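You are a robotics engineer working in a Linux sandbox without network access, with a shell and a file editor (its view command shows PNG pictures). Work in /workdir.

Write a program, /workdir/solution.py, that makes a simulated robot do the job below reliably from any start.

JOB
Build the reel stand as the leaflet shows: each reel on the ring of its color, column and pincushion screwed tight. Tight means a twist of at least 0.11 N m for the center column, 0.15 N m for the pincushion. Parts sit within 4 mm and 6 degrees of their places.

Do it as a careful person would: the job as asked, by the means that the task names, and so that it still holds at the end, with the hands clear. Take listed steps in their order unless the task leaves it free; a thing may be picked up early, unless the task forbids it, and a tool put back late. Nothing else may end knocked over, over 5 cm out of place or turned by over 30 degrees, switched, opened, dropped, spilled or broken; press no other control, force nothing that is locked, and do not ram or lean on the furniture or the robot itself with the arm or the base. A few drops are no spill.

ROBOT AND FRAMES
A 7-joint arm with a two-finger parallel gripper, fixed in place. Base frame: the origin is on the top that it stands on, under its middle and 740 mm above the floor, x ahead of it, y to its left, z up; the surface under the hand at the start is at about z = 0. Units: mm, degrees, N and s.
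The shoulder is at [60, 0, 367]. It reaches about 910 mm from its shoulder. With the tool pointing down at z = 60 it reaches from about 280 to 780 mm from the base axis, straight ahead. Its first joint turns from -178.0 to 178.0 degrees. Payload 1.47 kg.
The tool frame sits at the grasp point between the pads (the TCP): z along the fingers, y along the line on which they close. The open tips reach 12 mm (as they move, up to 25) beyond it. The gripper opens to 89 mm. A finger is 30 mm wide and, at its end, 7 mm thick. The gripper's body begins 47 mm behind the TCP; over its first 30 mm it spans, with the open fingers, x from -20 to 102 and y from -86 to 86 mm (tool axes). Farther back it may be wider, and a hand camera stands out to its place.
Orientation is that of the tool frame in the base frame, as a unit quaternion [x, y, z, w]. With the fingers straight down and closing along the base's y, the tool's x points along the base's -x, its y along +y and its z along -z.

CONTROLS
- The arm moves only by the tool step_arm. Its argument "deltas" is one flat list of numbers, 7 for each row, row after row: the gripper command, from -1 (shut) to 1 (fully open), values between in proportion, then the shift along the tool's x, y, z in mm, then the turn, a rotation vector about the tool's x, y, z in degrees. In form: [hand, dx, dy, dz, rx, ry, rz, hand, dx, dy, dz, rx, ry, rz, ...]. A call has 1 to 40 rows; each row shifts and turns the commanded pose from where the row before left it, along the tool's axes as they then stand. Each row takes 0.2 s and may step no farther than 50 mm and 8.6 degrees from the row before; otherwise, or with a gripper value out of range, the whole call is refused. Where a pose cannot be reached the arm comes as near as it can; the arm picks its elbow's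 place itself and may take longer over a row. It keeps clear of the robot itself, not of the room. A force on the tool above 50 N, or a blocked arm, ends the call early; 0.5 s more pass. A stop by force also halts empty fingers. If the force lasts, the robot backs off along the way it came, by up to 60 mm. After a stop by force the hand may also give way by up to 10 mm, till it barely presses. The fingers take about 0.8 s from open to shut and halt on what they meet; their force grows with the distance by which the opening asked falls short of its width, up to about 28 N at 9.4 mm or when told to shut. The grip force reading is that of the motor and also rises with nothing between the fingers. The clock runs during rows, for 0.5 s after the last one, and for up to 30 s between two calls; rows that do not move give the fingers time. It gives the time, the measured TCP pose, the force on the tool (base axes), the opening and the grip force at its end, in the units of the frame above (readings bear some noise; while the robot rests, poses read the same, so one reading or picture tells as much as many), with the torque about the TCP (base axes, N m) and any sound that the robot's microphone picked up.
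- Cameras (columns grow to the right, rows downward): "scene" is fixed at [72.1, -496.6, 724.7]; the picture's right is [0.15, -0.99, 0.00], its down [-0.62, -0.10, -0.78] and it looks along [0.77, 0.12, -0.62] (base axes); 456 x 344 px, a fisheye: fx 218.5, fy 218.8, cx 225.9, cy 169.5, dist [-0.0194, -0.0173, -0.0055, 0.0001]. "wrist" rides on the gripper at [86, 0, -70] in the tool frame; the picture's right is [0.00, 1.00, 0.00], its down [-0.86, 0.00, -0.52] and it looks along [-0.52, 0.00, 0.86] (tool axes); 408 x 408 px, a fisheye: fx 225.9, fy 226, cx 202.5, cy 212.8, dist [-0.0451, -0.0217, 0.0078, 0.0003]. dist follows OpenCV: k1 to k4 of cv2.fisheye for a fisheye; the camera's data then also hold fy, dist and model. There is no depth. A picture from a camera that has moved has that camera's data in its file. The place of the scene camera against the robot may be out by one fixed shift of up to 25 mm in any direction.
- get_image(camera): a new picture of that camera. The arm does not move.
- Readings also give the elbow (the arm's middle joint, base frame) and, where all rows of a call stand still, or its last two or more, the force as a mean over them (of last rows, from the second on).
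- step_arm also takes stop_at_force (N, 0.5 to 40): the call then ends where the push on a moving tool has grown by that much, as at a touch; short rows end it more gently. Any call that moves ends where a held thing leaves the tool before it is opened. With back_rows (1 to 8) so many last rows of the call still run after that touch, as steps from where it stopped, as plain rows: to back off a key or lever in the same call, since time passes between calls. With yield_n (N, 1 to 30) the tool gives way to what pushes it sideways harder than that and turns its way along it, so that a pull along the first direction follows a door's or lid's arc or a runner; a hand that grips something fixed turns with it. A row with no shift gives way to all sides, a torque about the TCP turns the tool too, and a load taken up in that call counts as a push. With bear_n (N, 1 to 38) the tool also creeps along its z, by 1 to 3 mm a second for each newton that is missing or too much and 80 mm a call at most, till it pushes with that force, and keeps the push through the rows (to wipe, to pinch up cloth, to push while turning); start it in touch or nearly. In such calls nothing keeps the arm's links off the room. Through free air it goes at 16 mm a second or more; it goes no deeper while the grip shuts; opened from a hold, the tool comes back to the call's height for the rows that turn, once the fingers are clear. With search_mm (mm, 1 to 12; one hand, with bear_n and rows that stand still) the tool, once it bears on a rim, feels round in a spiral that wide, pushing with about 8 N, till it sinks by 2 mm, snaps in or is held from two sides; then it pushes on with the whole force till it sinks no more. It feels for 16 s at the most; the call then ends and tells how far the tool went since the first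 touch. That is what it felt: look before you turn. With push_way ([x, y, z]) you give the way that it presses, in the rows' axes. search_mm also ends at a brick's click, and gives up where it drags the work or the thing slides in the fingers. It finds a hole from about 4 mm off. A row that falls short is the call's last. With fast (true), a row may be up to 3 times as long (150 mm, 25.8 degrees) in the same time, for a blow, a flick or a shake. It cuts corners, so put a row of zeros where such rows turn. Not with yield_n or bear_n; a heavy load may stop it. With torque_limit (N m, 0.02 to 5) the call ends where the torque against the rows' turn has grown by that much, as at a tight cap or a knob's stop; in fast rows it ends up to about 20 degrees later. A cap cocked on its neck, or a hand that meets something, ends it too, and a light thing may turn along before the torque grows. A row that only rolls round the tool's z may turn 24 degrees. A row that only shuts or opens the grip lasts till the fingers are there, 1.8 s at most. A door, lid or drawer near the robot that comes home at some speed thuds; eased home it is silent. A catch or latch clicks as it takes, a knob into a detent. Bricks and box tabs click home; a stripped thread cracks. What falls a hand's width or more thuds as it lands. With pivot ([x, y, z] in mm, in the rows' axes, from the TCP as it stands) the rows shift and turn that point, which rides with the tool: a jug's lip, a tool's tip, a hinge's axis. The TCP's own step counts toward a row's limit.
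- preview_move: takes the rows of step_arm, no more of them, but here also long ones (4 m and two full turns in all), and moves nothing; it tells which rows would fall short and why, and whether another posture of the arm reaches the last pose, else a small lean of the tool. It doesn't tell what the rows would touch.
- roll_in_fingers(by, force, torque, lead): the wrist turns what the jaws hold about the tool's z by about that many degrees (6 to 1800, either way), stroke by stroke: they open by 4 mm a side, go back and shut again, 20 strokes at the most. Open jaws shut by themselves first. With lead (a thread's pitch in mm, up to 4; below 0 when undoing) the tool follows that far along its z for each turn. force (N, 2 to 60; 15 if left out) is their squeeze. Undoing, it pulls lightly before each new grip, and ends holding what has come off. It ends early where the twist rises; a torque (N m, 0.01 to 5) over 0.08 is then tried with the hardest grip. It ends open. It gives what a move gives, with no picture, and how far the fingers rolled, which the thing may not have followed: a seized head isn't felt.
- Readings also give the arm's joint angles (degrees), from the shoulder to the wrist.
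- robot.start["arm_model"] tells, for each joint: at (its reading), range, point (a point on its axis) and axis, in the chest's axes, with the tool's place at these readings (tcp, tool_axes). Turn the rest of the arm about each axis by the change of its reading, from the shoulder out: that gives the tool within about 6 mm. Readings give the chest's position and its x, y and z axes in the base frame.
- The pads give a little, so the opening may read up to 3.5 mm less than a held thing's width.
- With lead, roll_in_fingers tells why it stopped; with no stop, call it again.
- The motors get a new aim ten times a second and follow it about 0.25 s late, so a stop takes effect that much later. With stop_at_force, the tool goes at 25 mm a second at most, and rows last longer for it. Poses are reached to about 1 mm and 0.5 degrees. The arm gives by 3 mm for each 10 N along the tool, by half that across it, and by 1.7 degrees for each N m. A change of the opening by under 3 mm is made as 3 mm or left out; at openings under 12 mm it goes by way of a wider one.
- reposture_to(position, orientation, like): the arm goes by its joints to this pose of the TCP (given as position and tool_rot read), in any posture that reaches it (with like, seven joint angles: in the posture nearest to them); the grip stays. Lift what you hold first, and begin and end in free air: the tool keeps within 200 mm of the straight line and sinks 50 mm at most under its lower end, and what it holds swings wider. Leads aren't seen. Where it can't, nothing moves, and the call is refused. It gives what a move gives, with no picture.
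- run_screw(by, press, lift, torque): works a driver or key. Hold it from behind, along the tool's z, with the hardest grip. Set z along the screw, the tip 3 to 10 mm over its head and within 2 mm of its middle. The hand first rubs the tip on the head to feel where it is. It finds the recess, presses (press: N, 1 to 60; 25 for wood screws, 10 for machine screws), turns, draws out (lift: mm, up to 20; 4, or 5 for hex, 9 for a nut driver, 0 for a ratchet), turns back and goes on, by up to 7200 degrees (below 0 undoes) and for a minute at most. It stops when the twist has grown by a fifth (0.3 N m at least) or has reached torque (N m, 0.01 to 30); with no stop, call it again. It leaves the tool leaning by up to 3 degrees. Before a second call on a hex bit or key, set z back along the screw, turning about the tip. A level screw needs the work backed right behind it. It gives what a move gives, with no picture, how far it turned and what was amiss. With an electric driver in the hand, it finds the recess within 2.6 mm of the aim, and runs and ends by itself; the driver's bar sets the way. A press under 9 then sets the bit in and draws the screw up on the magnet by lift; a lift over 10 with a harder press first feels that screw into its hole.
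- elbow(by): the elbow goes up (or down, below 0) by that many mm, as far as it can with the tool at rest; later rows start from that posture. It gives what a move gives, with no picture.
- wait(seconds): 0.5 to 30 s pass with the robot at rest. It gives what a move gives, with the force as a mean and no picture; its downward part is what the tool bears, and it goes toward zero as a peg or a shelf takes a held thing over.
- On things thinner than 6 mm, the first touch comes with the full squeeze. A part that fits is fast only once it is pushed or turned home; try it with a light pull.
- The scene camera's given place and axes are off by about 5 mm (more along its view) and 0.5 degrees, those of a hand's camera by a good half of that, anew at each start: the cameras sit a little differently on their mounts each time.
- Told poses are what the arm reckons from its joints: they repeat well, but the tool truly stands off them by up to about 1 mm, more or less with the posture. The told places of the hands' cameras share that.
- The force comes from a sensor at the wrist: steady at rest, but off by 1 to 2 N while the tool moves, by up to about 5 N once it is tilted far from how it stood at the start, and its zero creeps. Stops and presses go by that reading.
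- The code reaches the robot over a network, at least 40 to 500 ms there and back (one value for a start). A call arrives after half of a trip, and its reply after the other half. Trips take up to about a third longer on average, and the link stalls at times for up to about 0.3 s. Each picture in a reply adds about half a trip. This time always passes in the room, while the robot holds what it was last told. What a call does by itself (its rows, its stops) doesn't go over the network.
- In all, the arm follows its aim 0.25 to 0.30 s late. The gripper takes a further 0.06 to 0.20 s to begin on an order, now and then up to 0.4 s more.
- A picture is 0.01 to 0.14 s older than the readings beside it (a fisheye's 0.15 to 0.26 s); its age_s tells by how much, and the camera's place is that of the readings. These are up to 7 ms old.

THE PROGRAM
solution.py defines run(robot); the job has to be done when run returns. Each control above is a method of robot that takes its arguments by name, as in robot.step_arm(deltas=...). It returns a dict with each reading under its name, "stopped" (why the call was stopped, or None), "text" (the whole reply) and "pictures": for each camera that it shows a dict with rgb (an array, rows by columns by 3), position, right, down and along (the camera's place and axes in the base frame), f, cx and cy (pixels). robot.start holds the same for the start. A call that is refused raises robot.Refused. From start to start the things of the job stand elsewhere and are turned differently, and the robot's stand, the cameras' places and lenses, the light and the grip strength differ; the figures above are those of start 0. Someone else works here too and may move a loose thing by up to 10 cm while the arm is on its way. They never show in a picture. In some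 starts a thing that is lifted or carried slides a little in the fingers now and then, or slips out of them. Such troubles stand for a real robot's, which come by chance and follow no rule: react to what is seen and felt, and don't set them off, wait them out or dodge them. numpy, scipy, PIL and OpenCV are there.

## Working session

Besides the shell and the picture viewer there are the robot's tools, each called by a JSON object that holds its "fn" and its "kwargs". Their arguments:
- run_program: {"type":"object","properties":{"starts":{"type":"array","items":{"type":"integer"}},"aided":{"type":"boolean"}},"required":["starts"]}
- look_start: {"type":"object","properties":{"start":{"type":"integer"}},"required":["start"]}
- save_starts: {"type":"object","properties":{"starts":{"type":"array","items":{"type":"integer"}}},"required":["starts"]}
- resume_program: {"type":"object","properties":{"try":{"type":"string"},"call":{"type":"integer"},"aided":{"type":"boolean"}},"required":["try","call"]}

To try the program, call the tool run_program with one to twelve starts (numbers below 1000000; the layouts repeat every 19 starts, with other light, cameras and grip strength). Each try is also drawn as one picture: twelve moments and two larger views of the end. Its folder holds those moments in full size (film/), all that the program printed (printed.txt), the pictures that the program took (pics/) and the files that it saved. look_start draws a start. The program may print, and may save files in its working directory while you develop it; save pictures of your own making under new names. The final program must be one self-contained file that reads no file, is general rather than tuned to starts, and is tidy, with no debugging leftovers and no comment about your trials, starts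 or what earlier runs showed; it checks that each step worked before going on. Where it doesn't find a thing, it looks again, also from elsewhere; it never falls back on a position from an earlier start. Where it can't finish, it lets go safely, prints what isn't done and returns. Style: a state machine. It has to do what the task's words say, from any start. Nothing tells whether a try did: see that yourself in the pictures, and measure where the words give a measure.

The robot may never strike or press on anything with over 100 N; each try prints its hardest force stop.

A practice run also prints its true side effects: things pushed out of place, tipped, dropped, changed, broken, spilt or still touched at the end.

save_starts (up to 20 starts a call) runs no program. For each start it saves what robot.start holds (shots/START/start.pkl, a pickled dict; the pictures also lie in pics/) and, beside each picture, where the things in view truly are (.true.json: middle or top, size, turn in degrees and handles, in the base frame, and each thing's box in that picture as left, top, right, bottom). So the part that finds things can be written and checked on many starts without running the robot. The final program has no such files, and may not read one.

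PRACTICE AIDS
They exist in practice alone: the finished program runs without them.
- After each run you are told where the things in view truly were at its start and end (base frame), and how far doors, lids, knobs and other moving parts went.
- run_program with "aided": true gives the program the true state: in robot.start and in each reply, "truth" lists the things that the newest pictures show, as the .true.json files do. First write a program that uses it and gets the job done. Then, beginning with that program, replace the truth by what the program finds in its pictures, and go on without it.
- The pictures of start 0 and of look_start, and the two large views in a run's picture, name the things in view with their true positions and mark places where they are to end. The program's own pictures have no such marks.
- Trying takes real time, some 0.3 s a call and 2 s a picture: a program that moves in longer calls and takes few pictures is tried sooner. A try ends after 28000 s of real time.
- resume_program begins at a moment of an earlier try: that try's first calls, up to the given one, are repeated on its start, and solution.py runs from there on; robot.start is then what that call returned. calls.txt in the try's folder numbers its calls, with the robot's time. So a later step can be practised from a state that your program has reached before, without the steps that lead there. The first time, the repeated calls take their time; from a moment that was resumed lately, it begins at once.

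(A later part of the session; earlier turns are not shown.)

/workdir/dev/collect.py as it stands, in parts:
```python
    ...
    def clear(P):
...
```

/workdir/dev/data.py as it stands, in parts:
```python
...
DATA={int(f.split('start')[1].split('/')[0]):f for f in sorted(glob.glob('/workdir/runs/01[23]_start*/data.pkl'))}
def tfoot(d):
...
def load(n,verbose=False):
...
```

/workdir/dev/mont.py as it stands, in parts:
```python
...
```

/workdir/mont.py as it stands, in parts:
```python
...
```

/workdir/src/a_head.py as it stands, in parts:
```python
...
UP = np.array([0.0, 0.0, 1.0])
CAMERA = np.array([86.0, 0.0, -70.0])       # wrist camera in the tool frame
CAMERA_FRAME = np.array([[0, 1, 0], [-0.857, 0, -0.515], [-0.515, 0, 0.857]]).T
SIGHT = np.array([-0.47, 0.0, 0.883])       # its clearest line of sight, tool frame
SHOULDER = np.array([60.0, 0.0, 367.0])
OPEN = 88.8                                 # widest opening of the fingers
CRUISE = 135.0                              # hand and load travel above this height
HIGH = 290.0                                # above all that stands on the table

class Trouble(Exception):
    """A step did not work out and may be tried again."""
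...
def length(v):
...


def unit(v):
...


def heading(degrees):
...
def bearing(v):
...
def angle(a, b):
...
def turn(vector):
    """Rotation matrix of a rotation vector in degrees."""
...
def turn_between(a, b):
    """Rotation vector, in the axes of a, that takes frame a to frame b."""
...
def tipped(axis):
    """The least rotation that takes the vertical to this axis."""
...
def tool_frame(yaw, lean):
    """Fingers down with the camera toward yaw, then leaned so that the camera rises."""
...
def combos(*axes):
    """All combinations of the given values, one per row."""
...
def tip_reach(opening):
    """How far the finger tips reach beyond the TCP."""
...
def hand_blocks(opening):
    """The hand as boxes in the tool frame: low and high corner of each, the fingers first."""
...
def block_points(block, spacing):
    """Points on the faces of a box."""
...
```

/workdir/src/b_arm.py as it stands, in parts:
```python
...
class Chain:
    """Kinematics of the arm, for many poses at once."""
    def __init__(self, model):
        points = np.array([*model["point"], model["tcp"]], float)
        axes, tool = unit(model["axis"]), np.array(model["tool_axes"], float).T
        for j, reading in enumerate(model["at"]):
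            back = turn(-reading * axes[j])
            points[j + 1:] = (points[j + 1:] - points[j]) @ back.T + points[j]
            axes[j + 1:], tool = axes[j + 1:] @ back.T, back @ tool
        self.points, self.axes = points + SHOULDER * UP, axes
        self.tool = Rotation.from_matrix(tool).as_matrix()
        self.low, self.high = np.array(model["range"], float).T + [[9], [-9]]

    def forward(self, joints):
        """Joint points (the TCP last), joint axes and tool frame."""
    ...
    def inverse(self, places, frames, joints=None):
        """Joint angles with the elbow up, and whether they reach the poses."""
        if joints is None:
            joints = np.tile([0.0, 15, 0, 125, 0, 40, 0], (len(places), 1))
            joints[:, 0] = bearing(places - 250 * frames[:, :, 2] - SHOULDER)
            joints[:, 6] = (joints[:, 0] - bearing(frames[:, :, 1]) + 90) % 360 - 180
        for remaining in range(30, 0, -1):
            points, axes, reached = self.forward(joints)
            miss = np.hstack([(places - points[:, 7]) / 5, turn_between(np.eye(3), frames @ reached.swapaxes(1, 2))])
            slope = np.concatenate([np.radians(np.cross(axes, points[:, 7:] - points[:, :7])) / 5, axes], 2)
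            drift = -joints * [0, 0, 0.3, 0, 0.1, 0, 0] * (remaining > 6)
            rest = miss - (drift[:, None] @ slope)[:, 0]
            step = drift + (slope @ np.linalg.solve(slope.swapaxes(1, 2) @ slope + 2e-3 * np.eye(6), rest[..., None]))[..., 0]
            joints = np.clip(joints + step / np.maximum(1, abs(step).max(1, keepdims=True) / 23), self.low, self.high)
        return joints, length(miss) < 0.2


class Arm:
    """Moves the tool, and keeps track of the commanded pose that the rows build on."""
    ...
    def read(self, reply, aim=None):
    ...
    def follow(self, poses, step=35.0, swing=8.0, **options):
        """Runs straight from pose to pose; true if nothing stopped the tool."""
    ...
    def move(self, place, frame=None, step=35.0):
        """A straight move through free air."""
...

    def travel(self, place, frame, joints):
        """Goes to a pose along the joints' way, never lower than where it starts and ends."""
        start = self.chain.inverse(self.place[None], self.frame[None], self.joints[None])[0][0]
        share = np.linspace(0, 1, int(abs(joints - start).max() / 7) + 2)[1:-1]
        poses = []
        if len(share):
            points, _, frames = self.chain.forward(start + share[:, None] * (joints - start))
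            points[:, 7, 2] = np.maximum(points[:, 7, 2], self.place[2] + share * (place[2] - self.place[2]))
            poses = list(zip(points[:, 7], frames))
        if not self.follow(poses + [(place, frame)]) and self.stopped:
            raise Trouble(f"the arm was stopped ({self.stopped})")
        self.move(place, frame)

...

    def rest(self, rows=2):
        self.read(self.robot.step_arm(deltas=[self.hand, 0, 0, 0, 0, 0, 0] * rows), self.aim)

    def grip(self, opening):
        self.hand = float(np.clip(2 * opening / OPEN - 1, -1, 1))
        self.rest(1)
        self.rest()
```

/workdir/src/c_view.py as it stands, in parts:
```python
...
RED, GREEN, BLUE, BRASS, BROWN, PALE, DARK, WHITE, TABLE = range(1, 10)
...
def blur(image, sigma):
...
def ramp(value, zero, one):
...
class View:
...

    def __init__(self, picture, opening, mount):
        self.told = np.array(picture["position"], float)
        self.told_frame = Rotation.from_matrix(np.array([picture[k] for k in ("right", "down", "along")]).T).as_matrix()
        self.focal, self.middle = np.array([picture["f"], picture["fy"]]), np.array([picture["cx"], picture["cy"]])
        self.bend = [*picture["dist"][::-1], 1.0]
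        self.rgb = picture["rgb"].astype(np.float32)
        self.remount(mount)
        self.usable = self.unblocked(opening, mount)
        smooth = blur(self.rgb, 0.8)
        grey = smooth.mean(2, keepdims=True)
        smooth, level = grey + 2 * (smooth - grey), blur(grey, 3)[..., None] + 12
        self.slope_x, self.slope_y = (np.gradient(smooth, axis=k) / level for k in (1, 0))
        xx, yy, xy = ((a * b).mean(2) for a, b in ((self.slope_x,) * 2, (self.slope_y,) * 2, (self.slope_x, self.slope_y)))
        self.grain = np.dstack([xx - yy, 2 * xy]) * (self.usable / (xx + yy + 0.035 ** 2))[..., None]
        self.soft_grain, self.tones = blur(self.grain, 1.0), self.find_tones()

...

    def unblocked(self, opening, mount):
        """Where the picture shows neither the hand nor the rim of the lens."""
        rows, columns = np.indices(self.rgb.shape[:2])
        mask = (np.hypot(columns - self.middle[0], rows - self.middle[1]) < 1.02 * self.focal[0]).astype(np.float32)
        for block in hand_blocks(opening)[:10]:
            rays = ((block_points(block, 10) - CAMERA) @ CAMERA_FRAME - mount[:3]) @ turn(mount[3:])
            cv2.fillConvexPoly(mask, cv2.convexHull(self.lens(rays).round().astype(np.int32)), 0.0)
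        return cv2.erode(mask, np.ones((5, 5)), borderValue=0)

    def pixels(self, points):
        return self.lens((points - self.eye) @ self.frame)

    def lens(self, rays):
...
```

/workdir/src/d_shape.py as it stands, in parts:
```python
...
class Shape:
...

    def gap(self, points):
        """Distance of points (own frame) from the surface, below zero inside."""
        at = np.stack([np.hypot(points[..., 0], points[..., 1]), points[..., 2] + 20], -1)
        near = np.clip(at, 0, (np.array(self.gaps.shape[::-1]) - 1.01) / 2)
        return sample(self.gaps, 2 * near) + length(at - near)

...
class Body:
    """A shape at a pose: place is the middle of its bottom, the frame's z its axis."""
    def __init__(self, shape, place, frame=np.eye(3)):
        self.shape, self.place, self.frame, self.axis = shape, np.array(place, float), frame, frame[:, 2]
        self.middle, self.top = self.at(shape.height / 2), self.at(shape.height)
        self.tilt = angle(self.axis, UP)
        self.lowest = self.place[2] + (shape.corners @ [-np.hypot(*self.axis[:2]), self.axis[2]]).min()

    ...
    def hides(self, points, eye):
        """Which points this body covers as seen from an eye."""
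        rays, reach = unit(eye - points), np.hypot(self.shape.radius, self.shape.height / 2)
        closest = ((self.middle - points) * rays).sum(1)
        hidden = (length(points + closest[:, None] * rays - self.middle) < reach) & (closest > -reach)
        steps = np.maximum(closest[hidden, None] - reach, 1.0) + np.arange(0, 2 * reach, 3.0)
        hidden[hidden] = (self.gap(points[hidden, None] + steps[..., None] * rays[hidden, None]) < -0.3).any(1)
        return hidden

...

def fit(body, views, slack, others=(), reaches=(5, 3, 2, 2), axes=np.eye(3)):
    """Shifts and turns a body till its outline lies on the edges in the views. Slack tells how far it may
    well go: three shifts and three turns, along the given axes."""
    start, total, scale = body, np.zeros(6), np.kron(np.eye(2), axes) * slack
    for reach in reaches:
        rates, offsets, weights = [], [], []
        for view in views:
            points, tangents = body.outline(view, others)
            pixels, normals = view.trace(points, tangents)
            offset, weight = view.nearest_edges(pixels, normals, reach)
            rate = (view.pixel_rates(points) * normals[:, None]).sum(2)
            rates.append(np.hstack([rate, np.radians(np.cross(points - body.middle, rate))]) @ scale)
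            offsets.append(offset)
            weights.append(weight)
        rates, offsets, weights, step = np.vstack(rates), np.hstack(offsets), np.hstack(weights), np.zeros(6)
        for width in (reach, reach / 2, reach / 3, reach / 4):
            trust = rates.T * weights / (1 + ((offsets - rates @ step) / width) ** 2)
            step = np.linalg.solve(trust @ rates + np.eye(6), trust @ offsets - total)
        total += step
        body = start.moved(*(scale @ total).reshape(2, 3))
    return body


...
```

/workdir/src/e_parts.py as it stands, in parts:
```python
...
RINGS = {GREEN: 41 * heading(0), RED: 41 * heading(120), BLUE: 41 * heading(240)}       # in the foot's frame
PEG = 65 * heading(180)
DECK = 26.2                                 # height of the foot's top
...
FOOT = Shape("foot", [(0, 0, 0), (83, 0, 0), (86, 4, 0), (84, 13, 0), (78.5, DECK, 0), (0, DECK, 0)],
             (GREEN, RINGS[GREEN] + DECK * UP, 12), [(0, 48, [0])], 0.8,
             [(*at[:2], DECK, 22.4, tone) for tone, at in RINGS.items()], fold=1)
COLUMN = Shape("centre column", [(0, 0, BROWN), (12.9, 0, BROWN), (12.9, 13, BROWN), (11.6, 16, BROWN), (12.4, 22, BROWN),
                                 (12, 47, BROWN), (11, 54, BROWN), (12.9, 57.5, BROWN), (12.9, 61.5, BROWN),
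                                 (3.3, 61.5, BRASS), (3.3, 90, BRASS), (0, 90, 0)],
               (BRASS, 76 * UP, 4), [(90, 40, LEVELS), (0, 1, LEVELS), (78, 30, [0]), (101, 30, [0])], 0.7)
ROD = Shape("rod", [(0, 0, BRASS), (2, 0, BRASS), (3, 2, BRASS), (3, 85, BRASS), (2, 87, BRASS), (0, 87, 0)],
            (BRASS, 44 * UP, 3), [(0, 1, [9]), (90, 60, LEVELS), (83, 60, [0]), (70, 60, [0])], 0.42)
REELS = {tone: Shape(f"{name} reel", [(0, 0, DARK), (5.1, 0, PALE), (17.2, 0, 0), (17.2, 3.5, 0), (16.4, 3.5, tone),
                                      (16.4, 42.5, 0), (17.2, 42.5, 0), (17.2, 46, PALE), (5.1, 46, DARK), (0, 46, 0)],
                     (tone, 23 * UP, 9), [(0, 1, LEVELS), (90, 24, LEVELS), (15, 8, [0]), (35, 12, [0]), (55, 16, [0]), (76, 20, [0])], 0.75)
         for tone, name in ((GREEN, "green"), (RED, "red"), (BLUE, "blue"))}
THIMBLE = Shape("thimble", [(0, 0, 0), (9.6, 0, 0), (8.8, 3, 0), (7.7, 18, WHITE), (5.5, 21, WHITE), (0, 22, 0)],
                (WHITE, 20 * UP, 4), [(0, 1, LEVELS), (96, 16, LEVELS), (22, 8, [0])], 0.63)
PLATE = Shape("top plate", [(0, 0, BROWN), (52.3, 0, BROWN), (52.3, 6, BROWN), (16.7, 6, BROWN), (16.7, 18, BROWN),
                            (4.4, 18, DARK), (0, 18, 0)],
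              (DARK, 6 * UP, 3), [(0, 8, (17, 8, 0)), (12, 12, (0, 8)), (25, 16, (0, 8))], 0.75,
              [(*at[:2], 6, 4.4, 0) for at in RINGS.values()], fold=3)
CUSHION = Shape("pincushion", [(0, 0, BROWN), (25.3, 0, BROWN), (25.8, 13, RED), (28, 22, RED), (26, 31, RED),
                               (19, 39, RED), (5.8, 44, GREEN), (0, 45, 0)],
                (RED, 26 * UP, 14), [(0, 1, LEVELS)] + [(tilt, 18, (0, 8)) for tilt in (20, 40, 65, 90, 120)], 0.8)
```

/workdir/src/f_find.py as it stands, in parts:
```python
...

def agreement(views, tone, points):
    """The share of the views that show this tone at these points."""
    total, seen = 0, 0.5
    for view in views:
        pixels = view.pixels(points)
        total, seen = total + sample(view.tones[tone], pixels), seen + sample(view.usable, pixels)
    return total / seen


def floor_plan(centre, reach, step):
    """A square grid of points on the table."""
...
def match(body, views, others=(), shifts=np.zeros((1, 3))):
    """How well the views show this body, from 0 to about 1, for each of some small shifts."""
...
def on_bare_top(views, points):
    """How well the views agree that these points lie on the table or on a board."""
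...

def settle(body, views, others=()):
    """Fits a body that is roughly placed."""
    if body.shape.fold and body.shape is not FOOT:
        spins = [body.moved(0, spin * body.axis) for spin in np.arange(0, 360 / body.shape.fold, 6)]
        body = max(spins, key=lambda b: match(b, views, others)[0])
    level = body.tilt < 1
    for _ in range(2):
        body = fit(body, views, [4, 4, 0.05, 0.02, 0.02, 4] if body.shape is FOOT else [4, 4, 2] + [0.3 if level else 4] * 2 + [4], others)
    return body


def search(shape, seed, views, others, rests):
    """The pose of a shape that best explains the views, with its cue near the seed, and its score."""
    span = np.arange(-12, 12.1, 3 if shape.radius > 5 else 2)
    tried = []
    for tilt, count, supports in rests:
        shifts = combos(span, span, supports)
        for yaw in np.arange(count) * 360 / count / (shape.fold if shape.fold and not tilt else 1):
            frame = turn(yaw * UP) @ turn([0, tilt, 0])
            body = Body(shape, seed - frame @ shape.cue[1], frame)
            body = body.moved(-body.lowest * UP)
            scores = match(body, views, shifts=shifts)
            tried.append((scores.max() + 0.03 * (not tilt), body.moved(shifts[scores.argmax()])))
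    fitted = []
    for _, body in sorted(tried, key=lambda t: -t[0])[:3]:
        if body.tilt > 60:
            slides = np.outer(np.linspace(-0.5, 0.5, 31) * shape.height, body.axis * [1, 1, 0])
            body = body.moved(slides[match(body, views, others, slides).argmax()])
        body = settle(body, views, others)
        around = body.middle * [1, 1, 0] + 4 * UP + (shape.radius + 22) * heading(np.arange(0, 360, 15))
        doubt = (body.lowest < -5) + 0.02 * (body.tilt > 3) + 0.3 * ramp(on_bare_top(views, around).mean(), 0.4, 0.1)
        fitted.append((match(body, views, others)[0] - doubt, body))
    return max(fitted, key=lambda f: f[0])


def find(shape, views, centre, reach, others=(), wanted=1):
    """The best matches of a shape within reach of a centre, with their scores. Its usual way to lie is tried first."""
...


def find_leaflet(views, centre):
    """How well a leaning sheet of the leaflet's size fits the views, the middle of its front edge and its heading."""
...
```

```bash
cd /workdir && python3 - <<'E'
s=open('src/a_head.py').read()
s=s.replace("CRUISE = 135.0 ","CRUISE = 105.0 ")
s=s.replace("HIGH = 290.0 ","HIGH = 285.0 ")
open('src/a_head.py','w').write(s)

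s=open('src/b_arm.py').read()
s=s.replace('''.T + [[9], [-9]]''','''.T + np.outer([1, -1], [8, 8, 8, 3, 8, 8, 8])''')
s=s.replace('''        """Joint angles with the elbow up, and whether they reach the poses."""
        if joints is None:
''','''        """Joint angles near the given ones, or else with the elbow up, and whether they reach the poses."""
        upright = np.array([0, 0, 0.3, 0, 0.1, 0, 0]) * (joints is None)
        if joints is None:
''')
s=s.replace('''        for remaining in range(30, 0, -1):''','''        for remaining in range(24 if upright.any() else 8, 0, -1):''')
s=s.replace("drift = -joints * [0, 0, 0.3, 0, 0.1, 0, 0] * (remaining > 6)","drift = -joints * upright * (remaining > 6)")
a=s.index('    def travel'); b=s.index('    def rest')
s=s[:a]+'''    def swing(self, joints):
        """Goes to a posture with all joints turning evenly."""
        count = int((abs(joints - self.joints) / [45, 45, 45, 45, 90, 60, 150]).max()) + 1
        postures = np.linspace(self.joints, joints, count + 1)[1:]
        points, _, frames = self.chain.forward(postures)
        for posture, place, frame in zip(postures, points[:, 7], frames):
            try:
                self.read(self.robot.reposture_to(position=place.tolist(), like=posture.tolist(),
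                                                  orientation=Rotation.from_matrix(frame).as_quat().tolist()), (place, frame))
            except self.robot.Refused:
                self.move(place, frame)
            if self.stopped:
                raise Trouble(f"the arm was stopped ({self.stopped})")

'''+s[b:]
s=s.replace('''    def rest(self, rows=2):''','''    def rest(self, rows=1):''')
s=s.replace('''        self.rest(1)
        self.rest()''','''        self.rest(1)
        self.rest(2)''')
open('src/b_arm.py','w').write(s)

s=open('src/c_view.py').read()
s=s.replace("def __init__(self, picture, opening, mount):","def __init__(self, picture, opening, mount, screens=()):")
s=s.replace("self.usable = self.unblocked(opening, mount)","self.usable = self.unblocked(opening, mount, screens)")
a=s.index('    def unblocked'); b=s.index('    def pixels')
s=s[:a]+'''    def unblocked(self, opening, mount, screens):
        """Where the picture shows neither the rim of the lens, nor the hand, nor one of the screens."""
        offsets = (np.dstack(np.indices(self.rgb.shape[:2])[::-1]) - self.middle) / self.focal
        thetas = np.linspace(0, 1.4, 50)
        theta = np.interp(length(offsets), thetas * np.polyval(self.bend, thetas ** 2), thetas)[..., None]
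        far = self.eye + 1500 * np.dstack([unit(offsets) * np.sin(theta), np.cos(theta)]) @ self.frame.T
        mask = (length(offsets) < 1.02).astype(np.float32)
        for screen in screens:
            mask[screen.hides(far, self.eye)] = 0
        for block in hand_blocks(opening)[:10]:
            rays = ((block_points(block, 10) - CAMERA) @ CAMERA_FRAME - mount[:3]) @ turn(mount[3:])
            cv2.fillConvexPoly(mask, cv2.convexHull(self.lens(rays).round().astype(np.int32)), 0.0)
        return cv2.erode(mask, np.ones((5, 5)), borderValue=0)

'''+s[b:]
open('src/c_view.py','w').write(s)

s=open('src/d_shape.py').read()
s=s.replace('''        self.tilt = angle(self.axis, UP)
''','''        self.tilt, self.reach = angle(self.axis, UP), np.hypot(shape.radius, shape.height / 2)
''')
s=s.replace('''        rays, reach = unit(eye - points), np.hypot(self.shape.radius, self.shape.height / 2)
''','''        rays, reach = unit(eye - points), self.reach
''')
s=s.replace('''    def gap(self, points):
        return self.shape.gap((points - self.place) @ self.frame)
''','''    def within(self, place, frame):
        """This body's pose in the axes of another frame."""
        return Body(self.shape, (self.place - place) @ frame, frame.T @ self.frame)

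    def carried(self, place, frame):
        """The reverse of within."""
        return Body(self.shape, place + frame @ self.place, frame @ self.frame)

    def gap(self, points):
        return self.shape.gap((points - self.place) @ self.frame)
''')
s=s.replace('''def fit(body, views''','''class Stand:
    """The foot and the parts on it, seen and moved as one body."""

    def __init__(self, parts):
        self.parts, self.foot, self.shape, self.middle = parts, parts[0], parts[0].shape, parts[0].middle

    def moved(self, shift, spin=np.zeros(3)):
        foot = self.foot.moved(shift, spin)
        return Stand([p.within(self.foot.place, self.foot.frame).carried(foot.place, foot.frame) for p in self.parts])

    def gather(self, method, view, others):
        found = [method(p, view, [b for b in (*self.parts, *others) if b is not p]) for p in self.parts]
        return [np.concatenate(column) for column in zip(*found)]

    def outline(self, view, others=()):
        return self.gather(Body.outline, view, others)

    def surface(self, view, others=()):
        return self.gather(Body.surface, view, others)


def fit(body, views''')
open('src/d_shape.py','w').write(s)

s=open('src/e_parts.py').read()
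s=s.replace("(0, 0, 0), (9.6, 0, 0), (8.8, 3, 0)","(0, 0, 0), (9.8, 0, 0), (9, 3, 0)")
s+='''class Step:
    """One part of the leaflet and how it is put on. Its bottom meets the stand at the height entry and ends at
    the height home, over spot. It is gripped at one of the heights grips, where it is width wide, with the hand
    leaning against its axis by lean at most. A screwed part rests on its thread at the height rest."""

    def __init__(self, name, shape, spot, entry, home, grips, width, lean, rest=None, lead=0.0, tight=0.0):
        self.name, self.shape, self.spot, self.entry, self.home = name, shape, spot, entry, home
        self.grips, self.width, self.lean = grips, width, lean
        self.rest, self.lead, self.tight = rest or home, lead, tight
        self.failures = 0


def leaflet_steps():
    middle = np.zeros(3)
    return [Step("centre column", COLUMN, middle, 41, DECK, (52, 42, 32), 25.5, 0, rest=30, lead=1.5, tight=0.11),
            *(Step(f"rod for the {REELS[tone].name}", ROD, at, DECK, 10, (72, 80), 6.1, 90) for tone, at in RINGS.items()),
            *(Step(REELS[tone].name, REELS[tone], at, 97, DECK, (40, 30, 48), 33.4, 30) for tone, at in RINGS.items()),
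            Step("thimble", THIMBLE, PEG, 41, DECK, (30, 22), 17.9, 45),
            Step("top plate", PLATE, middle, 116, 86, (32.5,), 33.8, 0),
            Step("pincushion", CUSHION, middle, 116, 104, (28, 20), 55.1, 0, rest=111.5, lead=1.25, tight=0.15)]


'''
open('src/e_parts.py','w').write(s)

s=open('src/f_find.py').read()
a=s.index('def settle'); b=s.index('def find(')
s=s[:a]+'''def settle(body, views, others=()):
    """Fits a body that is roughly placed. One that stands upright keeps its height."""
    if body.shape is PLATE:
        body = max((body.moved(0, spin * body.axis) for spin in range(0, 120, 6)), key=lambda b: match(b, views, others)[0])
    for _ in range(2):
        body = fit(body, views, SLIDING if body.tilt < 0.5 and body.shape is not ROD else [4, 4, 2, 4, 4, 4], others)
    return body


def search(shape, seed, views, others, rests):
    """The pose of a shape that best explains the views, with its cue near the seed, and its score."""
    span = np.arange(-12, 12.1, 3 if shape.radius > 5 else 2)
    tried = []
    for tilt, count, supports in rests:
        for yaw in np.arange(count) * 360 / count / (shape.fold if shape.fold and not tilt else 1):
            frame = turn(yaw * UP) @ turn([0, tilt, 0])
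            body = Body(shape, seed - frame @ shape.cue[1], frame)
            body = body.moved(-body.lowest * UP)
            for levels in [supports] if count > 1 else np.c_[supports].T:
                shifts = combos(span, span, levels)
                scores = match(body, views, shifts=shifts)
                tried.append((scores.max() + 0.03 * (not tilt), body.moved(shifts[scores.argmax()])))
    fitted = []
    for _, body in sorted(tried, key=lambda t: -t[0])[:3]:
        if body.tilt > 60:
            slides = np.outer(np.linspace(-0.5, 0.5, 31) * shape.height, body.axis * [1, 1, 0])
            body = body.moved(slides[match(body, views, others, slides).argmax()])
        body = settle(body, views, others)
        around = body.middle * [1, 1, 0] + 4 * UP + (shape.radius + 22) * heading(np.arange(0, 360, 15))
        doubt = (body.lowest < -5) + 0.02 * (body.tilt > 3) + 0.3 * ramp(on_bare_top(views, around).mean(), 0.4, 0.1)
        fitted.append((match(body, views, others)[0] - doubt, body))
    return max(fitted, key=lambda f: f[0])


'''+s[b:]
s=s.replace("np.c_[supports].T","np.reshape(supports, (-1, 1))")
s=s.replace('''def agreement''','''SLIDING = [4, 4, 0.01, 0.003, 0.003, 4]     # slack of a thing that stands flat


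def agreement''',1)
open('src/f_find.py','w').write(s.rstrip()+'\n\n\n')
E
cat > src/g_room.py <<'E'
# ---------------------------------------------------------------- keeping clear

class Box:
    def __init__(self, middle, half, frame=np.eye(3)):
        self.middle, self.half, self.frame = np.array(middle, float), np.array(half, float), frame
        self.reach = length(self.half)

    def gap(self, points):
        over = abs((points - self.middle) @ self.frame) - self.half
        return length(np.maximum(over, 0)) + np.minimum(over.max(-1), 0)

    def hides(self, points, eye):
        start, rays = (eye - self.middle) @ self.frame, (points - eye) @ self.frame + 1e-9
        low, high = (-self.half - start) / rays, (self.half - start) / rays
        return np.maximum(np.minimum(low, high).max(-1), 0) < np.minimum(np.maximum(low, high).min(-1), 1)


PLINTH = Box([-1, 41, 84], [140, 173, 17])      # the slab that the arm stands on


def leaflet_boxes(front, yaw):
    """The leaning sheet, and the room behind its prop."""
    flat = turn(yaw * UP)
    leaning = flat @ turn([0, 31, 0])
    return Box(front + leaning @ [6, 0, 155], [8, 222, 162], leaning), Box(front + flat @ [300, 0, 400], [100, 900, 400], flat)


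def clearance(points, things, pads=0.0):
    """For each set of padded points, its least distance from the things, up to 30."""
    gaps = np.full(points.shape[:-1], 200.0)
    for thing in things:
        near = ((points - thing.middle) ** 2).sum(-1) < (thing.reach + 60) ** 2
        gaps[near] = np.minimum(gaps[near], thing.gap(points[near]))
    return np.minimum((gaps - pads).min(-1), 30)


def hand_points(opening, held=None):
    """Points on the hand and on what it holds, in the tool frame, and a padding for each."""
    parts = [block_points(block, 6 if k in (0, 1, 4, 5) else 15) for k, block in enumerate(hand_blocks(opening))]
    pads = [np.full(len(part), 0.0 if k in (0, 1, 4, 5) else 5.0) for k, part in enumerate(parts)]
    if held:
        parts.append(held.place + held.shape.rims[:, 0] @ held.frame.T)
        pads.append(np.zeros(len(parts[-1])))
    return np.vstack(parts), np.hstack(pads)


def posed(points, places, frames):
    return places[:, None] + points @ frames.swapaxes(1, 2)


class Room:
    """What is known to stand on the table, and which poses of the arm suit it."""

    def __init__(self, chain):
        self.chain = chain
        self.screens, self.fixtures = [PLINTH], []      # screens are fixtures that are cut out of the pictures
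        self.stand, self.loose, self.rack, self.spots = None, [], None, np.zeros((0, 3))

    def bodies(self, skip=None):
        return [body for body in (self.stand.parts if self.stand else []) + self.loose if body is not skip]

    def things(self, skip=None):
        return self.screens + self.fixtures + [self.rack] * bool(self.rack) + self.bodies(skip)

    def arm_clearance(self, joints):
        """The distance of the forearm and the wrist from the table and the things on it."""
        points = self.chain.forward(joints)[0]
        flange = points[:, 7] + 190 * unit(points[:, 6] - points[:, 7])
        links = np.concatenate([np.linspace(points[:, 3], points[:, 5], 7, axis=1),
                                np.linspace(points[:, 5], flange, 3, axis=1)], 1)
        return np.minimum(clearance(links, self.things()[1:], 58.0), links[..., 2].min(1) - 70)

    def postures(self, places, frames, now):
        """Joint angles for these poses and how awkward each is; without end where it is out of reach."""
        joints, reached = self.chain.inverse(places, frames)
        for shift in (60 * UP, np.maximum(190 - places[:, 2:], 0) * UP):
            reached &= self.chain.inverse(places + shift, frames, joints)[1]
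        cost = (abs(joints - now).max(1) / 200 + (joints[:, 6] / 140) ** 8 + abs(joints[:, 4]) / 120
                + ramp(joints[:, 3], 166, 178) + ramp(joints[:, 3], 60, 30) + 2 * ramp(abs(joints[:, 5]), 15, 0))
        return joints, np.where(reached & (self.arm_clearance(joints) > 8), cost, np.inf)

    def vantage(self, target, distance, floor, earlier, now, held=None, opening=OPEN):
        """A pose from which the camera sees the target, from another side than the earlier eyes did."""
        yaws, leans, more = combos(np.arange(0, 360, 20), (-35, -20, -8, 5, 20, 35), (0, 70)).T
        frames, (hand, pads) = tool_frame(yaws, leans), hand_points(opening, held)
        ways = frames @ SIGHT
        places = target - (distance + more)[:, None] * ways - frames @ CAMERA
        back = np.maximum(0, floor + 8 - posed(hand, places, frames)[..., 2].min(1)) / -ways[:, 2]
        places = places - back[:, None] * ways
        eyes = places + frames @ CAMERA
        joints, cost = self.postures(places, frames, now)
        cost += abs(leans) / 30 + (more + back) / 60 + sum(5 * ramp(angle(ways, target - eye), 45, 0) for eye in earlier)
        probes = target + np.array([[0, 0, 0], [12, 0, 0], [-12, 0, 0], [0, 12, 0], [0, -12, 0]])[:, None] + 0 * eyes
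        for thing in self.things():
            if thing.gap(target) > 8:
                cost += sum(thing.hides(probe, eyes) for probe in probes) * (1.5 if thing in self.screens else 0.5)
        for k in np.argsort(cost)[:np.isfinite(cost).sum()]:
            if clearance(places[k] + hand @ frames[k].T, self.things(), pads) > 20:
                return places[k], frames[k], joints[k]
        raise Trouble("no place to look from")

    def route(self, start, goal, hand, pads, floor):
        """The postures between which the arm swings: those of start and goal, raised till the way is clear."""
        points, _, frames = self.chain.forward(np.array([start, goal]))
        for height in np.arange(points[:, 7, 2].min(), 520, 20):
            ends = np.maximum(points[:, 7], [-np.inf, -np.inf, height])
            postures, reached = self.chain.inverse(ends, frames, np.array([start, goal]))
            path = np.linspace(*postures, int(abs(postures[1] - postures[0]).max() / 4) + 2)
            links, _, turns = self.chain.forward(path)
            swept = posed(hand, links[:, 7], turns)
            if (reached.all() and swept[..., 2].min() > floor and clearance(swept, self.things(), pads).min() > 14
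                    and self.arm_clearance(path).min() > 5):
                return ends[0], postures[1]
        raise Trouble("no clear way for the arm")

    def grasps(self, body, step, now):
        """Ways to take a body, the best first: cost, lean, pose, joints, opening and the way to lift it."""
        flips = [body.axis] + [-body.axis] * (body.shape is ROD or body.shape in REELS.values())
        ways = []
        for axis in flips:
            frame = turn(bearing(axis) * UP) @ turn([0, angle(axis, UP), 0])
            yaws, leans, heights = combos(np.arange(0, 360, 10), (0, -15, 15, -30, 30, -45, 45, -60, 60, -75, 75, -90, 90), step.grips).T
            frames = frame @ tool_frame(yaws, leans)
            places = body.middle + np.outer(heights - body.shape.height / 2, axis)
            ways += [(p, f, lean, axis, step.grips.index(h)) for p, f, lean, h in zip(places, frames, leans, heights)
                     if f[2, 2] < -0.55 and abs(f[2, 1]) < (0.75 if body.tilt % 180 < 60 else 0.25)]
        places, frames, leans, axes, ranks = (np.array(column) for column in zip(*ways))
        tips = block_points(hand_blocks(step.width + 6)[0], 30)
        tips = np.vstack([tips, tips * [1, -1, 1]])
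        ground = body.lowest + (7 if body.shape is PLATE else 0.7 if body.shape is ROD else 2)
        places += np.outer(np.maximum(0, ground - posed(tips, places, frames)[..., 2].min(1)), UP)
        line = body.place + np.outer(np.arange(0, 61.0 if body.shape is COLUMN else body.shape.height), body.axis)
        local = (line - places[:, None]) @ frames
        cover = ((abs(local[..., 0]) < 15) & (abs(local[..., 2] - tip_reach(step.width) + 18) < 18)).sum(1)
        joints, cost = self.postures(places, frames, now)
        cost += abs(leans) / 25 + angle(frames[:, :, 2], -UP) / 45 + 0.2 * ranks + 2 * ramp(cover, 22, 4) + 3 * abs(frames[:, 2, 1])
        cost[cover < 4] = np.inf
        keep, found = np.flatnonzero(np.isfinite(cost)), []
        for opening in (min(step.width + 15, OPEN), step.width + 8):
            hand, pads = hand_points(opening)
            points = posed(hand, places[keep], frames[keep])
            gaps = np.minimum(clearance(points, self.things(body), pads), points[:, pads > 0, 2].min(1) - 14)
            good = (gaps > 1) & (clearance(points, [body], pads / 2) > 1)
            for k, gap in zip(keep[good], gaps[good]):
                held = Body(body.shape, body.middle - body.shape.height / 2 * axes[k],
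                            body.frame if body.shape.fold else tipped(axes[k]))
                found.append(Grasp(cost[k] + 2.5 * ramp(gap, 12, 1) + (opening < step.width + 9), leans[k], places[k], frames[k],
                                   joints[k], opening, held.within(places[k], frames[k])))
        return sorted(found, key=lambda grasp: grasp.cost)

    def way_out(self, grasp, body):
        """The direction in which a grasped body can be lifted, or None."""
        hand, pads = hand_points(grasp.opening, grasp.held)
        for way in (UP, -grasp.frame[:, 2]):
            shifts = np.outer([30, 45, 60, 60, 60], way) + np.outer([0, 0, 0, 30, 60], UP)
            if clearance(grasp.place + shifts[:, None] + hand @ grasp.frame.T, self.screens, pads).min() > 3:
                return way
        return None

    def placings(self, held, width, goals, now, skip=None):
        """The best of the goals (bodies) for a held part, with the hand's pose and joints there; or None."""
        frames = np.array([goal.frame @ held.frame.T for goal in goals])
        places = np.array([goal.place for goal in goals]) - frames @ held.place
        joints, cost = self.postures(places, frames, now)
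        hand, pads = hand_points(width + 9)
        points = posed(hand, places, frames)
        gaps = np.minimum(clearance(points, self.things(skip), pads), points[:, pads > 0, 2].min(1) - 14)
        cost = np.where(gaps > 0, cost + 2.5 * ramp(gaps, 12, 0), np.inf)
        eyes = places + frames @ CAMERA + 30 * UP
        for body in self.bodies(skip):
            cost += 1.5 * body.hides(np.array([goal.place * [1, 1, 0] + max(goal.place[2], DECK + 8) * UP for goal in goals]), eyes) \
                * (body.gap(goals[0].middle) > 6)
        k = cost.argmin()
        return (goals[k], places[k], frames[k], joints[k]) if np.isfinite(cost[k]) else None

    def seats(self, step):
        """The part of a step at its place on the stand, turned in all the ways that fit."""
        foot = self.stand.foot
        return [Body(step.shape, step.spot + step.rest * UP, turn(spin * UP)).carried(foot.place, foot.frame)
                for spin in range(0, 360, 120 if step.shape.fold else 10)]

    def berths(self, shape, frame, near, skip=None):
        """A part with this attitude on the best free spots of the table, turned in many ways."""
        room = np.min([thing.gap(self.spots + 25 * UP) for thing in self.things(skip)], 0)
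        cost = length(self.spots - near) / 300 + 3 * ramp(room, 110, 30) + abs(length(self.spots - SHOULDER * [1, 1, 0]) - 430) / 150
        bodies = [Body(shape, spot, turn(spin * UP) @ frame) for spot in self.spots[np.argsort(cost)[:9:3]] for spin in range(0, 360, 20)]
        return [body.moved((body.place - body.middle) * [1, 1, 0] - body.lowest * UP) for body in bodies]


class Grasp:
    """A pose of the hand at a part. Lean is the angle between the two, held the part in the tool frame."""

    def __init__(self, cost, lean, place, frame, joints, opening, held):
        self.cost, self.lean, self.place, self.frame = cost, lean, place, frame
        self.joints, self.opening, self.held = joints, opening, held


E
cat > tmp/t3.py <<'E'
import sys; sys.path.insert(0,'dev')
from data import *
chain=Chain(pickle.load(open('shots/0/start.pkl','rb'))['arm_model']); now=np.array([0,0,0,130,0,50,0.])
for n in [int(a) for a in sys.argv[1:]] or DATA:
    d=load(n); foot=tfoot(d); room=Room(chain); room.stand=Stand([foot])
    vs=[v for v in d['views'] if v.tag in('high','survey','foot')]
    s,p,yaw=find_leaflet(vs,foot.place); a,b=leaflet_boxes(p,yaw); room.screens.append(a); room.fixtures.append(b)
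    for sh in (CUSHION,PLATE,*REELS.values(),ROD,COLUMN):
        w=3 if sh is ROD else 1; room.loose+=[b for s,b in find(sh,vs,foot.place,500,room.bodies(),w)[:w]]
    room.loose.append(Body(THIMBLE,np.array(d['truth']['thimble'][0]['centre'])-11*UP))
    plan=floor_plan(foot.place,420,10); bare=cv2.erode(blur(agreement(vs,TABLE,plan),1),np.ones((9,9))); room.spots=plan[::2,::2][bare[::2,::2]>0.7]
    pickle.dump(([(b.shape.name,b.place,b.frame) for b in room.bodies()],p,yaw,room.spots),open(f'tmp/room{n}.pkl','wb'))
E
export OMP_NUM_THREADS=1 OPENBLAS_NUM_THREADS=1; time (python3 tmp/t3.py 40 50 39 41 42 43 45 & python3 tmp/t3.py 47 49 51 52 53 55 57; wait)
cat > tmp/t4.py <<'E'
import sys; sys.path.insert(0,'dev')
from data import *
chain=Chain(pickle.load(open('shots/0/start.pkl','rb'))['arm_model']); now=np.array([0,0,0,130,0,50,0.])
shapes={s.name:s for s in [FOOT,ROD,COLUMN,PLATE,CUSHION,THIMBLE,*REELS.values()]}
for n in [int(a) for a in sys.argv[1:]] or DATA:
    B,p,yaw,spots=pickle.load(open(f'tmp/room{n}.pkl','rb')); B=[Body(shapes[a],b,c) for a,b,c in B]
    room=Room(chain); room.stand=Stand(B[:1]); room.loose=B[1:]; room.spots=spots
    a,b=leaflet_boxes(p,yaw); room.screens.append(a); room.fixtures.append(b); line=f'{n} spots{len(spots)}'; t0=time.time()
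    for st in leaflet_steps():
        body=[b for b in room.loose if b.shape is st.shape][0]; line+=' | '+st.name[:3]
        for again in range(3):
            G=room.grasps(body,st,now); res=None
            for kind,lim in (('fit',st.lean),('stand',50),('shift',90)):
                seen=set()
                for g in G:
                    if abs(g.lean)>lim or (g.lean,round(g.held.place[2]/3)) in seen or room.way_out(g,body) is None: continue
                    seen.add((g.lean,round(g.held.place[2]/3)))
                    goals=room.seats(st) if kind=='fit' else room.berths(st.shape,np.eye(3) if kind=='stand' else g.frame@g.held.frame,body.middle,body)
                    res=room.placings(g.held,st.width,goals,now,body)
                    if res: break
                if res: break
            if not res: line+=f' NONE({len(G)})'; break
            line+=f' {kind}{g.lean:.0f}/{g.cost:.1f}/J4={res[3][3]:.0f}' if kind!='fit' or g.lean or g.cost>1.5 or res[3][3]>168 else ''
            room.loose.remove(body)
            if kind=='fit': room.stand=Stand(room.stand.parts+[res[0].moved((st.home-st.rest)*UP)]); break
            body=res[0]; room.loose.append(body)
    print(line,round(time.time()-t0),flush=True)
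E
time (python3 tmp/t4.py 40 50 39 41 42 43 45 >tmp/o1.txt & python3 tmp/t4.py 47 49 51 52 53 55 57 > tmp/o2.txt; wait); cat tmp/o1.txt tmp/o2.txt
```

```text
40 spots277 | cen NONE(0) | rod fit0/0.2/J4=169 | rod fit0/0.2/J4=174 | rod fit-15/1.1/J4=171 | gre fit-15/1.1/J4=156 | red fit0/0.2/J4=173 | blu fit-15/1.2/J4=170 | thi stand-30/3.6/J4=102 stand0/0.7/J4=130 stand0/0.6/J4=130 | top fit0/3.8/J4=177 | pin NONE(28) 9
50 spots513 | cen shift-75/7.3/J4=109 stand-45/3.4/J4=81 | rod | rod | rod | gre stand-45/7.6/J4=82 | red | blu | thi fit-15/3.0/J4=167 | top fit0/3.4/J4=153 | pin fit0/1.9/J4=152 9
39 spots465 | cen shift60/5.0/J4=105 stand-45/8.9/J4=85 | rod | rod | rod | gre fit15/1.3/J4=126 | red | blu fit15/1.7/J4=159 | thi fit-15/3.5/J4=146 | top fit0/3.7/J4=141 | pin fit0/1.7/J4=141 6
41 spots343 | cen stand-45/7.8/J4=78 | rod | rod | rod fit0/0.3/J4=170 | gre | red | blu fit0/0.2/J4=169 | thi fit-30/4.3/J4=158 | top stand-15/2.7/J4=131 fit0/2.6/J4=163 | pin stand-30/2.0/J4=112 9
42 spots527 | cen stand-45/7.8/J4=82 | rod | rod | rod | gre | red | blu stand-45/4.7/J4=78 | thi fit-15/3.2/J4=158 | top fit0/3.6/J4=146 | pin fit0/1.9/J4=146 9
43 spots341 | cen NONE(0) | rod | rod | rod fit0/0.2/J4=174 | gre stand-45/3.9/J4=62 | red fit-15/1.1/J4=157 | blu fit0/0.2/J4=174 | thi fit-30/3.4/J4=167 | top fit0/3.5/J4=169 | pin stand-15/1.2/J4=114 fit0/0.2/J4=168 8
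45 spots381 | cen stand-45/3.3/J4=95 | rod | rod | rod | gre shift-45/5.6/J4=148 fit-30/2.9/J4=126 | red | blu | thi fit-15/3.7/J4=169 | top fit0/3.7/J4=157 | pin fit0/1.5/J4=156 9
47 spots556 | cen stand-45/3.8/J4=93 | rod | rod | rod | gre stand-45/6.1/J4=90 | red | blu | thi fit0/3.0/J4=153 | top fit0/3.6/J4=146 | pin fit0/1.9/J4=146 9
49 spots399 | cen shift-75/4.0/J4=166 shift-75/3.9/J4=164 shift-75/3.8/J4=158 | rod | rod | rod fit0/0.2/J4=170 | gre stand-45/4.9/J4=66 | red | blu fit0/0.8/J4=169 | thi fit-30/4.3/J4=158 | top stand-15/2.7/J4=119 fit0/1.6/J4=163 | pin stand-30/2.0/J4=110 9
51 spots587 | cen stand-45/4.1/J4=94 | rod | rod | rod | gre shift75/3.6/J4=115 stand-45/3.9/J4=87 | red | blu | thi fit-15/3.2/J4=146 | top fit0/3.7/J4=138 | pin fit0/1.7/J4=138 8
52 spots381 | cen stand-45/9.9/J4=61 | rod | rod | rod fit0/0.3/J4=173 | gre | red | blu stand-45/3.8/J4=81 fit0/0.4/J4=173 | thi stand-30/3.2/J4=108 fit0/1.3/J4=170 | top stand-15/2.8/J4=152 fit0/3.3/J4=166 | pin stand45/5.0/J4=137 11
53 spots423 | cen shift75/8.1/J4=122 shift75/4.1/J4=115 shift75/4.0/J4=110 | rod fit-45/5.8/J4=93 | rod | rod | gre stand-45/6.5/J4=66 | red | blu | thi fit-30/3.7/J4=150 | top fit0/3.7/J4=153 | pin stand-15/1.1/J4=134 fit0/1.6/J4=152 7
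55 spots459 | cen shift90/5.8/J4=139 shift60/3.3/J4=104 shift60/3.3/J4=107 | rod | rod | rod | gre fit15/0.9/J4=159 | red | blu | thi fit-30/3.9/J4=155 | top fit0/3.7/J4=157 | pin fit0/1.6/J4=156 7
57 spots523 | cen NONE(0) | rod | rod | rod | gre fit-15/1.2/J4=108 | red fit-15/1.1/J4=121 | blu fit-30/2.1/J4=85 | thi fit0/1.6/J4=132 | top stand15/2.7/J4=130 fit0/1.9/J4=128 | pin 7
real	1m45.665s
user	3m19.198s
sys	0m2.928s

real	0m59.572s
user	1m52.193s
sys	0m3.722s
```

```bash
cd /workdir && export OMP_NUM_THREADS=1 OPENBLAS_NUM_THREADS=1; python3 - <<'E'
import sys; sys.path.insert(0,'/workdir/dev')
from data import *
chain=Chain(pickle.load(open('shots/0/start.pkl','rb'))['arm_model'])
P=np.array([[244,11,57.],[290,-35,77],[290,-35,190],[86,-159,40],[400,0,60]]); R=tool_frame(np.array([0,0,0,-90,0.]),np.zeros(5))
q,ok=chain.inverse(P,R); print(q.round(),ok); print(chain.forward(q)[0][1].round())
for j3,j5 in ((0,165),(20,160),(-20,160),(60,120),(-60,120),(90,90),(-90,90),(90,0)):
    q0=np.tile([0.,10,j3,140,j5,-40,0],(5,1)); q0[:,0]=bearing(P-SHOULDER)-j3
    best=None
    for j7 in (-120,0,120):
        q=q0.copy(); q[:,6]=j7
        for k in range(5): q,ok=chain.inverse(P,R,q)
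        if ok[0]: best=q
    if best is not None: print(j3,j5,best[0].round(),chain.forward(best)[0][0,3:7].round().tolist())
for r in range(180,260,10):
    q,ok=chain.inverse(np.array([[60+r,0,z] for z in (57.,80,130,190)]),tool_frame(np.zeros(4),np.zeros(4))); print(r,q[:,3].round(),ok)
E
```

```text
[[  3.   4.   0. 178.  -0.  -7.   3.]
 [ -9.   0.   0. 175.   0.   4.  -9.]
 [ -9. -37.   0. 174.   0.  43.  -9.]
 [-81.  13.   0. 178.   0. -18.   9.]
 [  0.  17.   0. 154.   0.   9.   0.]] [False  True  True False  True]
[[ 60.   0. 367.]
 [ 60.   0. 367.]
 [ 62.  -0. 660.]
 [114.  -8. 660.]
 [215. -24. 324.]
 [215. -24. 324.]
 [290. -35. 227.]
 [290. -35.  77.]]
0 165 [  -1.   14.   23.  163.  125.   -7. -104.] [[180.0, 18.0, 639.0], [263.0, 85.0, 304.0], [263.0, 85.0, 304.0], [244.0, 11.0, 207.0]]
20 160 [  1.  13.  24. 166. 114.  -6. -90.] [[173.0, 22.0, 642.0], [244.0, 87.0, 304.0], [244.0, 87.0, 304.0], [244.0, 11.0, 207.0]]
-20 160 [  -1.   14.   23.  163.  123.   -7. -102.] [[179.0, 19.0, 639.0], [259.0, 85.0, 304.0], [259.0, 85.0, 304.0], [244.0, 11.0, 207.0]]
60 120 [-34.  17.  57. 173.  79. -15. -57.] [[178.0, -27.0, 639.0], [203.0, 75.0, 304.0], [203.0, 75.0, 304.0], [244.0, 11.0, 207.0]]
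-60 120 [ 80.  15. -49. 172.  97.  11. -65.] [[118.0, 100.0, 642.0], [212.0, 80.0, 304.0], [212.0, 80.0, 304.0], [244.0, 11.0, 207.0]]
90 90 [-82. -23. 116. 172.  97.  21. -62.] [[88.0, 141.0, 627.0], [208.0, 78.0, 304.0], [208.0, 78.0, 304.0], [244.0, 11.0, 207.0]]
-90 90 [ 151.  -13. -128.  176.   68.  -11.  -46.] [[164.0, -10.0, 646.0], [191.0, 65.0, 304.0], [191.0, 65.0, 304.0], [244.0, 11.0, 207.0]]
90 0 [-110.   51.   73.  174. -102.   49.   62.] [[24.0, -240.0, 539.0], [208.0, -56.0, 304.0], [208.0, -56.0, 304.0], [244.0, 11.0, 207.0]]
180 [178. 178. 178. 178.] [False False False False]
190 [178. 178. 178. 178.] [False False False False]
200 [178. 178. 178. 178.] [False False False False]
210 [178. 178. 178. 178.] [False False False  True]
220 [176. 178. 178. 176.] [ True  True False  True]
230 [175. 176. 177. 174.] [ True  True  True  True]
240 [173. 174. 175. 172.] [ True  True  True  True]
250 [171. 172. 173. 171.] [ True  True  True  True]
```

```bash
cd /workdir && cat > tmp/exp.py <<'E'
def run(robot):
    arm=Arm(robot)
    def rep(p,R,q=None):
        if q is None: q=arm.chain.inverse(p[None],R[None])[0][0]
        try: arm.read(robot.reposture_to(position=[float(x) for x in p],orientation=[float(x) for x in Rotation.from_matrix(R).as_quat()],like=[float(x) for x in q]))
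        except robot.Refused as e: print('refused',e)
        print('rep',arm.place.round(),arm.joints.round())
    def go(p,R=None):
        p=np.array(p,float); R=arm.aim[1] if R is None else R; arm.follow([(p,R)],15); print(p,(arm.place-p).round(1),turn_between(R,arm.frame).round(1),arm.joints.round(),arm.stopped)
    rep(np.array([300.,-200,250]),tool_frame(-40.,0.))
    for yaw in (135.,0.):
        rep(np.array([340.,10,160]),tool_frame(yaw,0.))
        go([290,11,160]); go([244,11,160]); go([244,11,100]); go([244,11,57]); go([246,11,57]); go([244,11,140]); go([340,11,160])
    rep(np.array([340.,10,160]),tool_frame(0.,0.))
    rep(np.array([244.,11,100]),tool_frame(0.,0.),[0,0,23,163,125,-20,-104])
    go([244,11,57]); go([244,11,100]); go([244,11,150]); go([244,11,200])
E
cat src/a_head.py src/b_arm.py tmp/exp.py > solution.py
```

```text
(no output)
```

{"fn": "run_program", "kwargs": {"starts": [0], "aided": true}}

```text
start 0: the program ran to its end; ended at 41 s after 23 calls; force stops 0; side effects: none; picture: runs/016_start0/film.png
truly, at the start (base frame, mm): brass rod middle [332.0, -134.0, 52.0], turned 91.0 degrees; cotton reel middle [260.0, -130.0, 31.0], turned 16.0 degrees; cotton reel middle [267.0, -272.0, 31.0], turned -14.0 degrees; cotton reel middle [166.0, -140.0, 23.0], turned 74.0 degrees; top plate middle [288.0, -709.0, 26.0], turned -95.0 degrees; thimble middle [220.0, -653.0, 19.0], turned 85.0 degrees; center column middle [406.0, -541.0, 13.0], turned 12.0 degrees; pincushion middle [253.0, -590.0, 31.0], turned 85.0 degrees; stand foot middle [280.0, -420.0, 21.0], turned -90.0 degrees
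truly, at the end (base frame, mm): brass rod middle [332.0, -134.0, 52.0], turned 91.0 degrees; cotton reel middle [260.0, -130.0, 31.0], turned 16.0 degrees; brass rod middle [333.0, -184.0, 52.0], turned 91.0 degrees; cotton reel middle [267.0, -272.0, 31.0], turned -14.0 degrees; brass rod middle [334.0, -234.0, 52.0], turned 91.0 degrees; cotton reel middle [166.0, -140.0, 23.0], turned 74.0 degrees; top plate middle [288.0, -709.0, 26.0], turned -95.0 degrees; thimble middle [220.0, -653.0, 19.0], turned 85.0 degrees; center column middle [406.0, -541.0, 13.0], turned 12.0 degrees; pincushion middle [253.0, -590.0, 31.0], turned 85.0 degrees; grey cardigan middle [245.0, 108.0, 27.0], its own corners (two of the hem, then the upper outer ends) [[253.0, 183.0, 3.0], [315.0, 30.0, 3.0], [243.0, 54.0, 5.0], [188.0, 111.0, 2.0]], the middle of its top edge [303.0, 136.0, 2.0], 16% lying open; reel board middle [293.0, -185.0, 16.0], turned -89.0 degrees; small neck band middle [450.0, -102.0, 2.0], its own corners [[415.0, -182.0, 1.0], [482.0, -182.0, 1.0], [484.0, -181.0, 2.0], [418.0, -182.0, 3.0]], 56% lying open
rep [ 300. -200.  250.] [-39. -25.  -1. 155.  -1.  51.   1.]
rep [340.  10. 160.] [   4.  -17.   -2.  166.   -1.   31. -132.]
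[290.  11. 160.] [ 0.   0.5 -0.1] [-0.   0.   0.1] [   4.  -30.   -2.  176.   -1.   34. -131.] None
[244.  11. 160.] [ 0.6 -0.1  0.2] [-0.3 -0.1  0.1] [ 36. -61. -54. 181. -54.  61. -98.] None
[244.  11. 100.] [ 0.4 -0.9  0. ] [ 0.  -0.1  0.1] [ 51. -46. -83. 179. -81.  46. -85.] None
[244.  11.  57.] [ 0.1 -0.3 -0.5] [-0.2  0.   0. ] [  74.  -42. -108.  173. -101.   40.  -71.] None
[246.  11.  57.] [-0.1  0.1  0.6] [-0.1  0.   0. ] [  74.  -42. -108.  173. -100.   40.  -71.] None
[244.  11. 140.] [-0.4  0.4  0. ] [-0.  -0.1  0. ] [ 42. -61. -66. 181. -67.  61. -92.] None
[340.  11. 160.] [-0.3  0.1  0.1] [ 0.1 -0.   0. ] [ 68. -48. -75. 162. -61.  55. -89.] None
rep [340.  10. 160.] [  2. -17.  -1. 167.   0.  31.   2.]
[290.  11. 160.] [ 0.1 -0.3 -0.1] [-0.1  0.1 -0.2] [  3. -30.  -0. 176.   0.  34.   2.] None
[244.  11. 160.] [ 0.3  0.  -1. ] [ 0.1  0.3 -0. ] [ 35. -61. -54. 181. -54.  60.  36.] None
[244.  11. 100.] [ 0.4 -0.9  0.7] [-0.   0.1 -0. ] [ 51. -48. -83. 179. -82.  48.  50.] None
[244.  11.  57.] [ 0.  -0.7 -0.2] [-0.4  0.1 -0.1] [  73.  -44. -108.  174. -101.   42.   64.] None
[246.  11.  57.] [ 0.4 -0.2  0. ] [-0.2  0.  -0.1] [  74.  -44. -108.  173. -100.   42.   64.] None
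[244.  11. 140.] [-0.4 -0.5  0.7] [-0.3  0.1 -0.1] [ 42. -63. -67. 181. -68.  62.  43.] None
[340.  11. 160.] [-0.3 -0.1 -0.2] [-0.3 -0.1 -0. ] [ 69. -50. -76. 161. -63.  57.  47.] None
rep [340.  10. 160.] [  2. -17.  -0. 167.   0.  30.   2.]
rep [243.  11. 100.] [ -36.    8.   47.  158.  160.  -18. -150.]
[244.  11.  57.] [ 0.4  0.  -0.9] [ 0.2 -0.2  0.1] [  -2.   16.   19.  160.  138.   -7. -121.] None
[244.  11. 100.] [ 0.3 -0.6 -0.2] [-0.2  0.2  0.1] [ -40.    9.   52.  158.  156.  -18. -145.] None
[244.  11. 150.] [0.3 0.1 0.3] [ 0.1 -0.2  0.1] [-106.   11.  117.  157.  160.  -30. -151.] None
[244.  11. 200.] [0.4 0.3 0.4] [-0. -0.  0.] [-111.   26.  129.  156.  151.  -44. -137.] None
```

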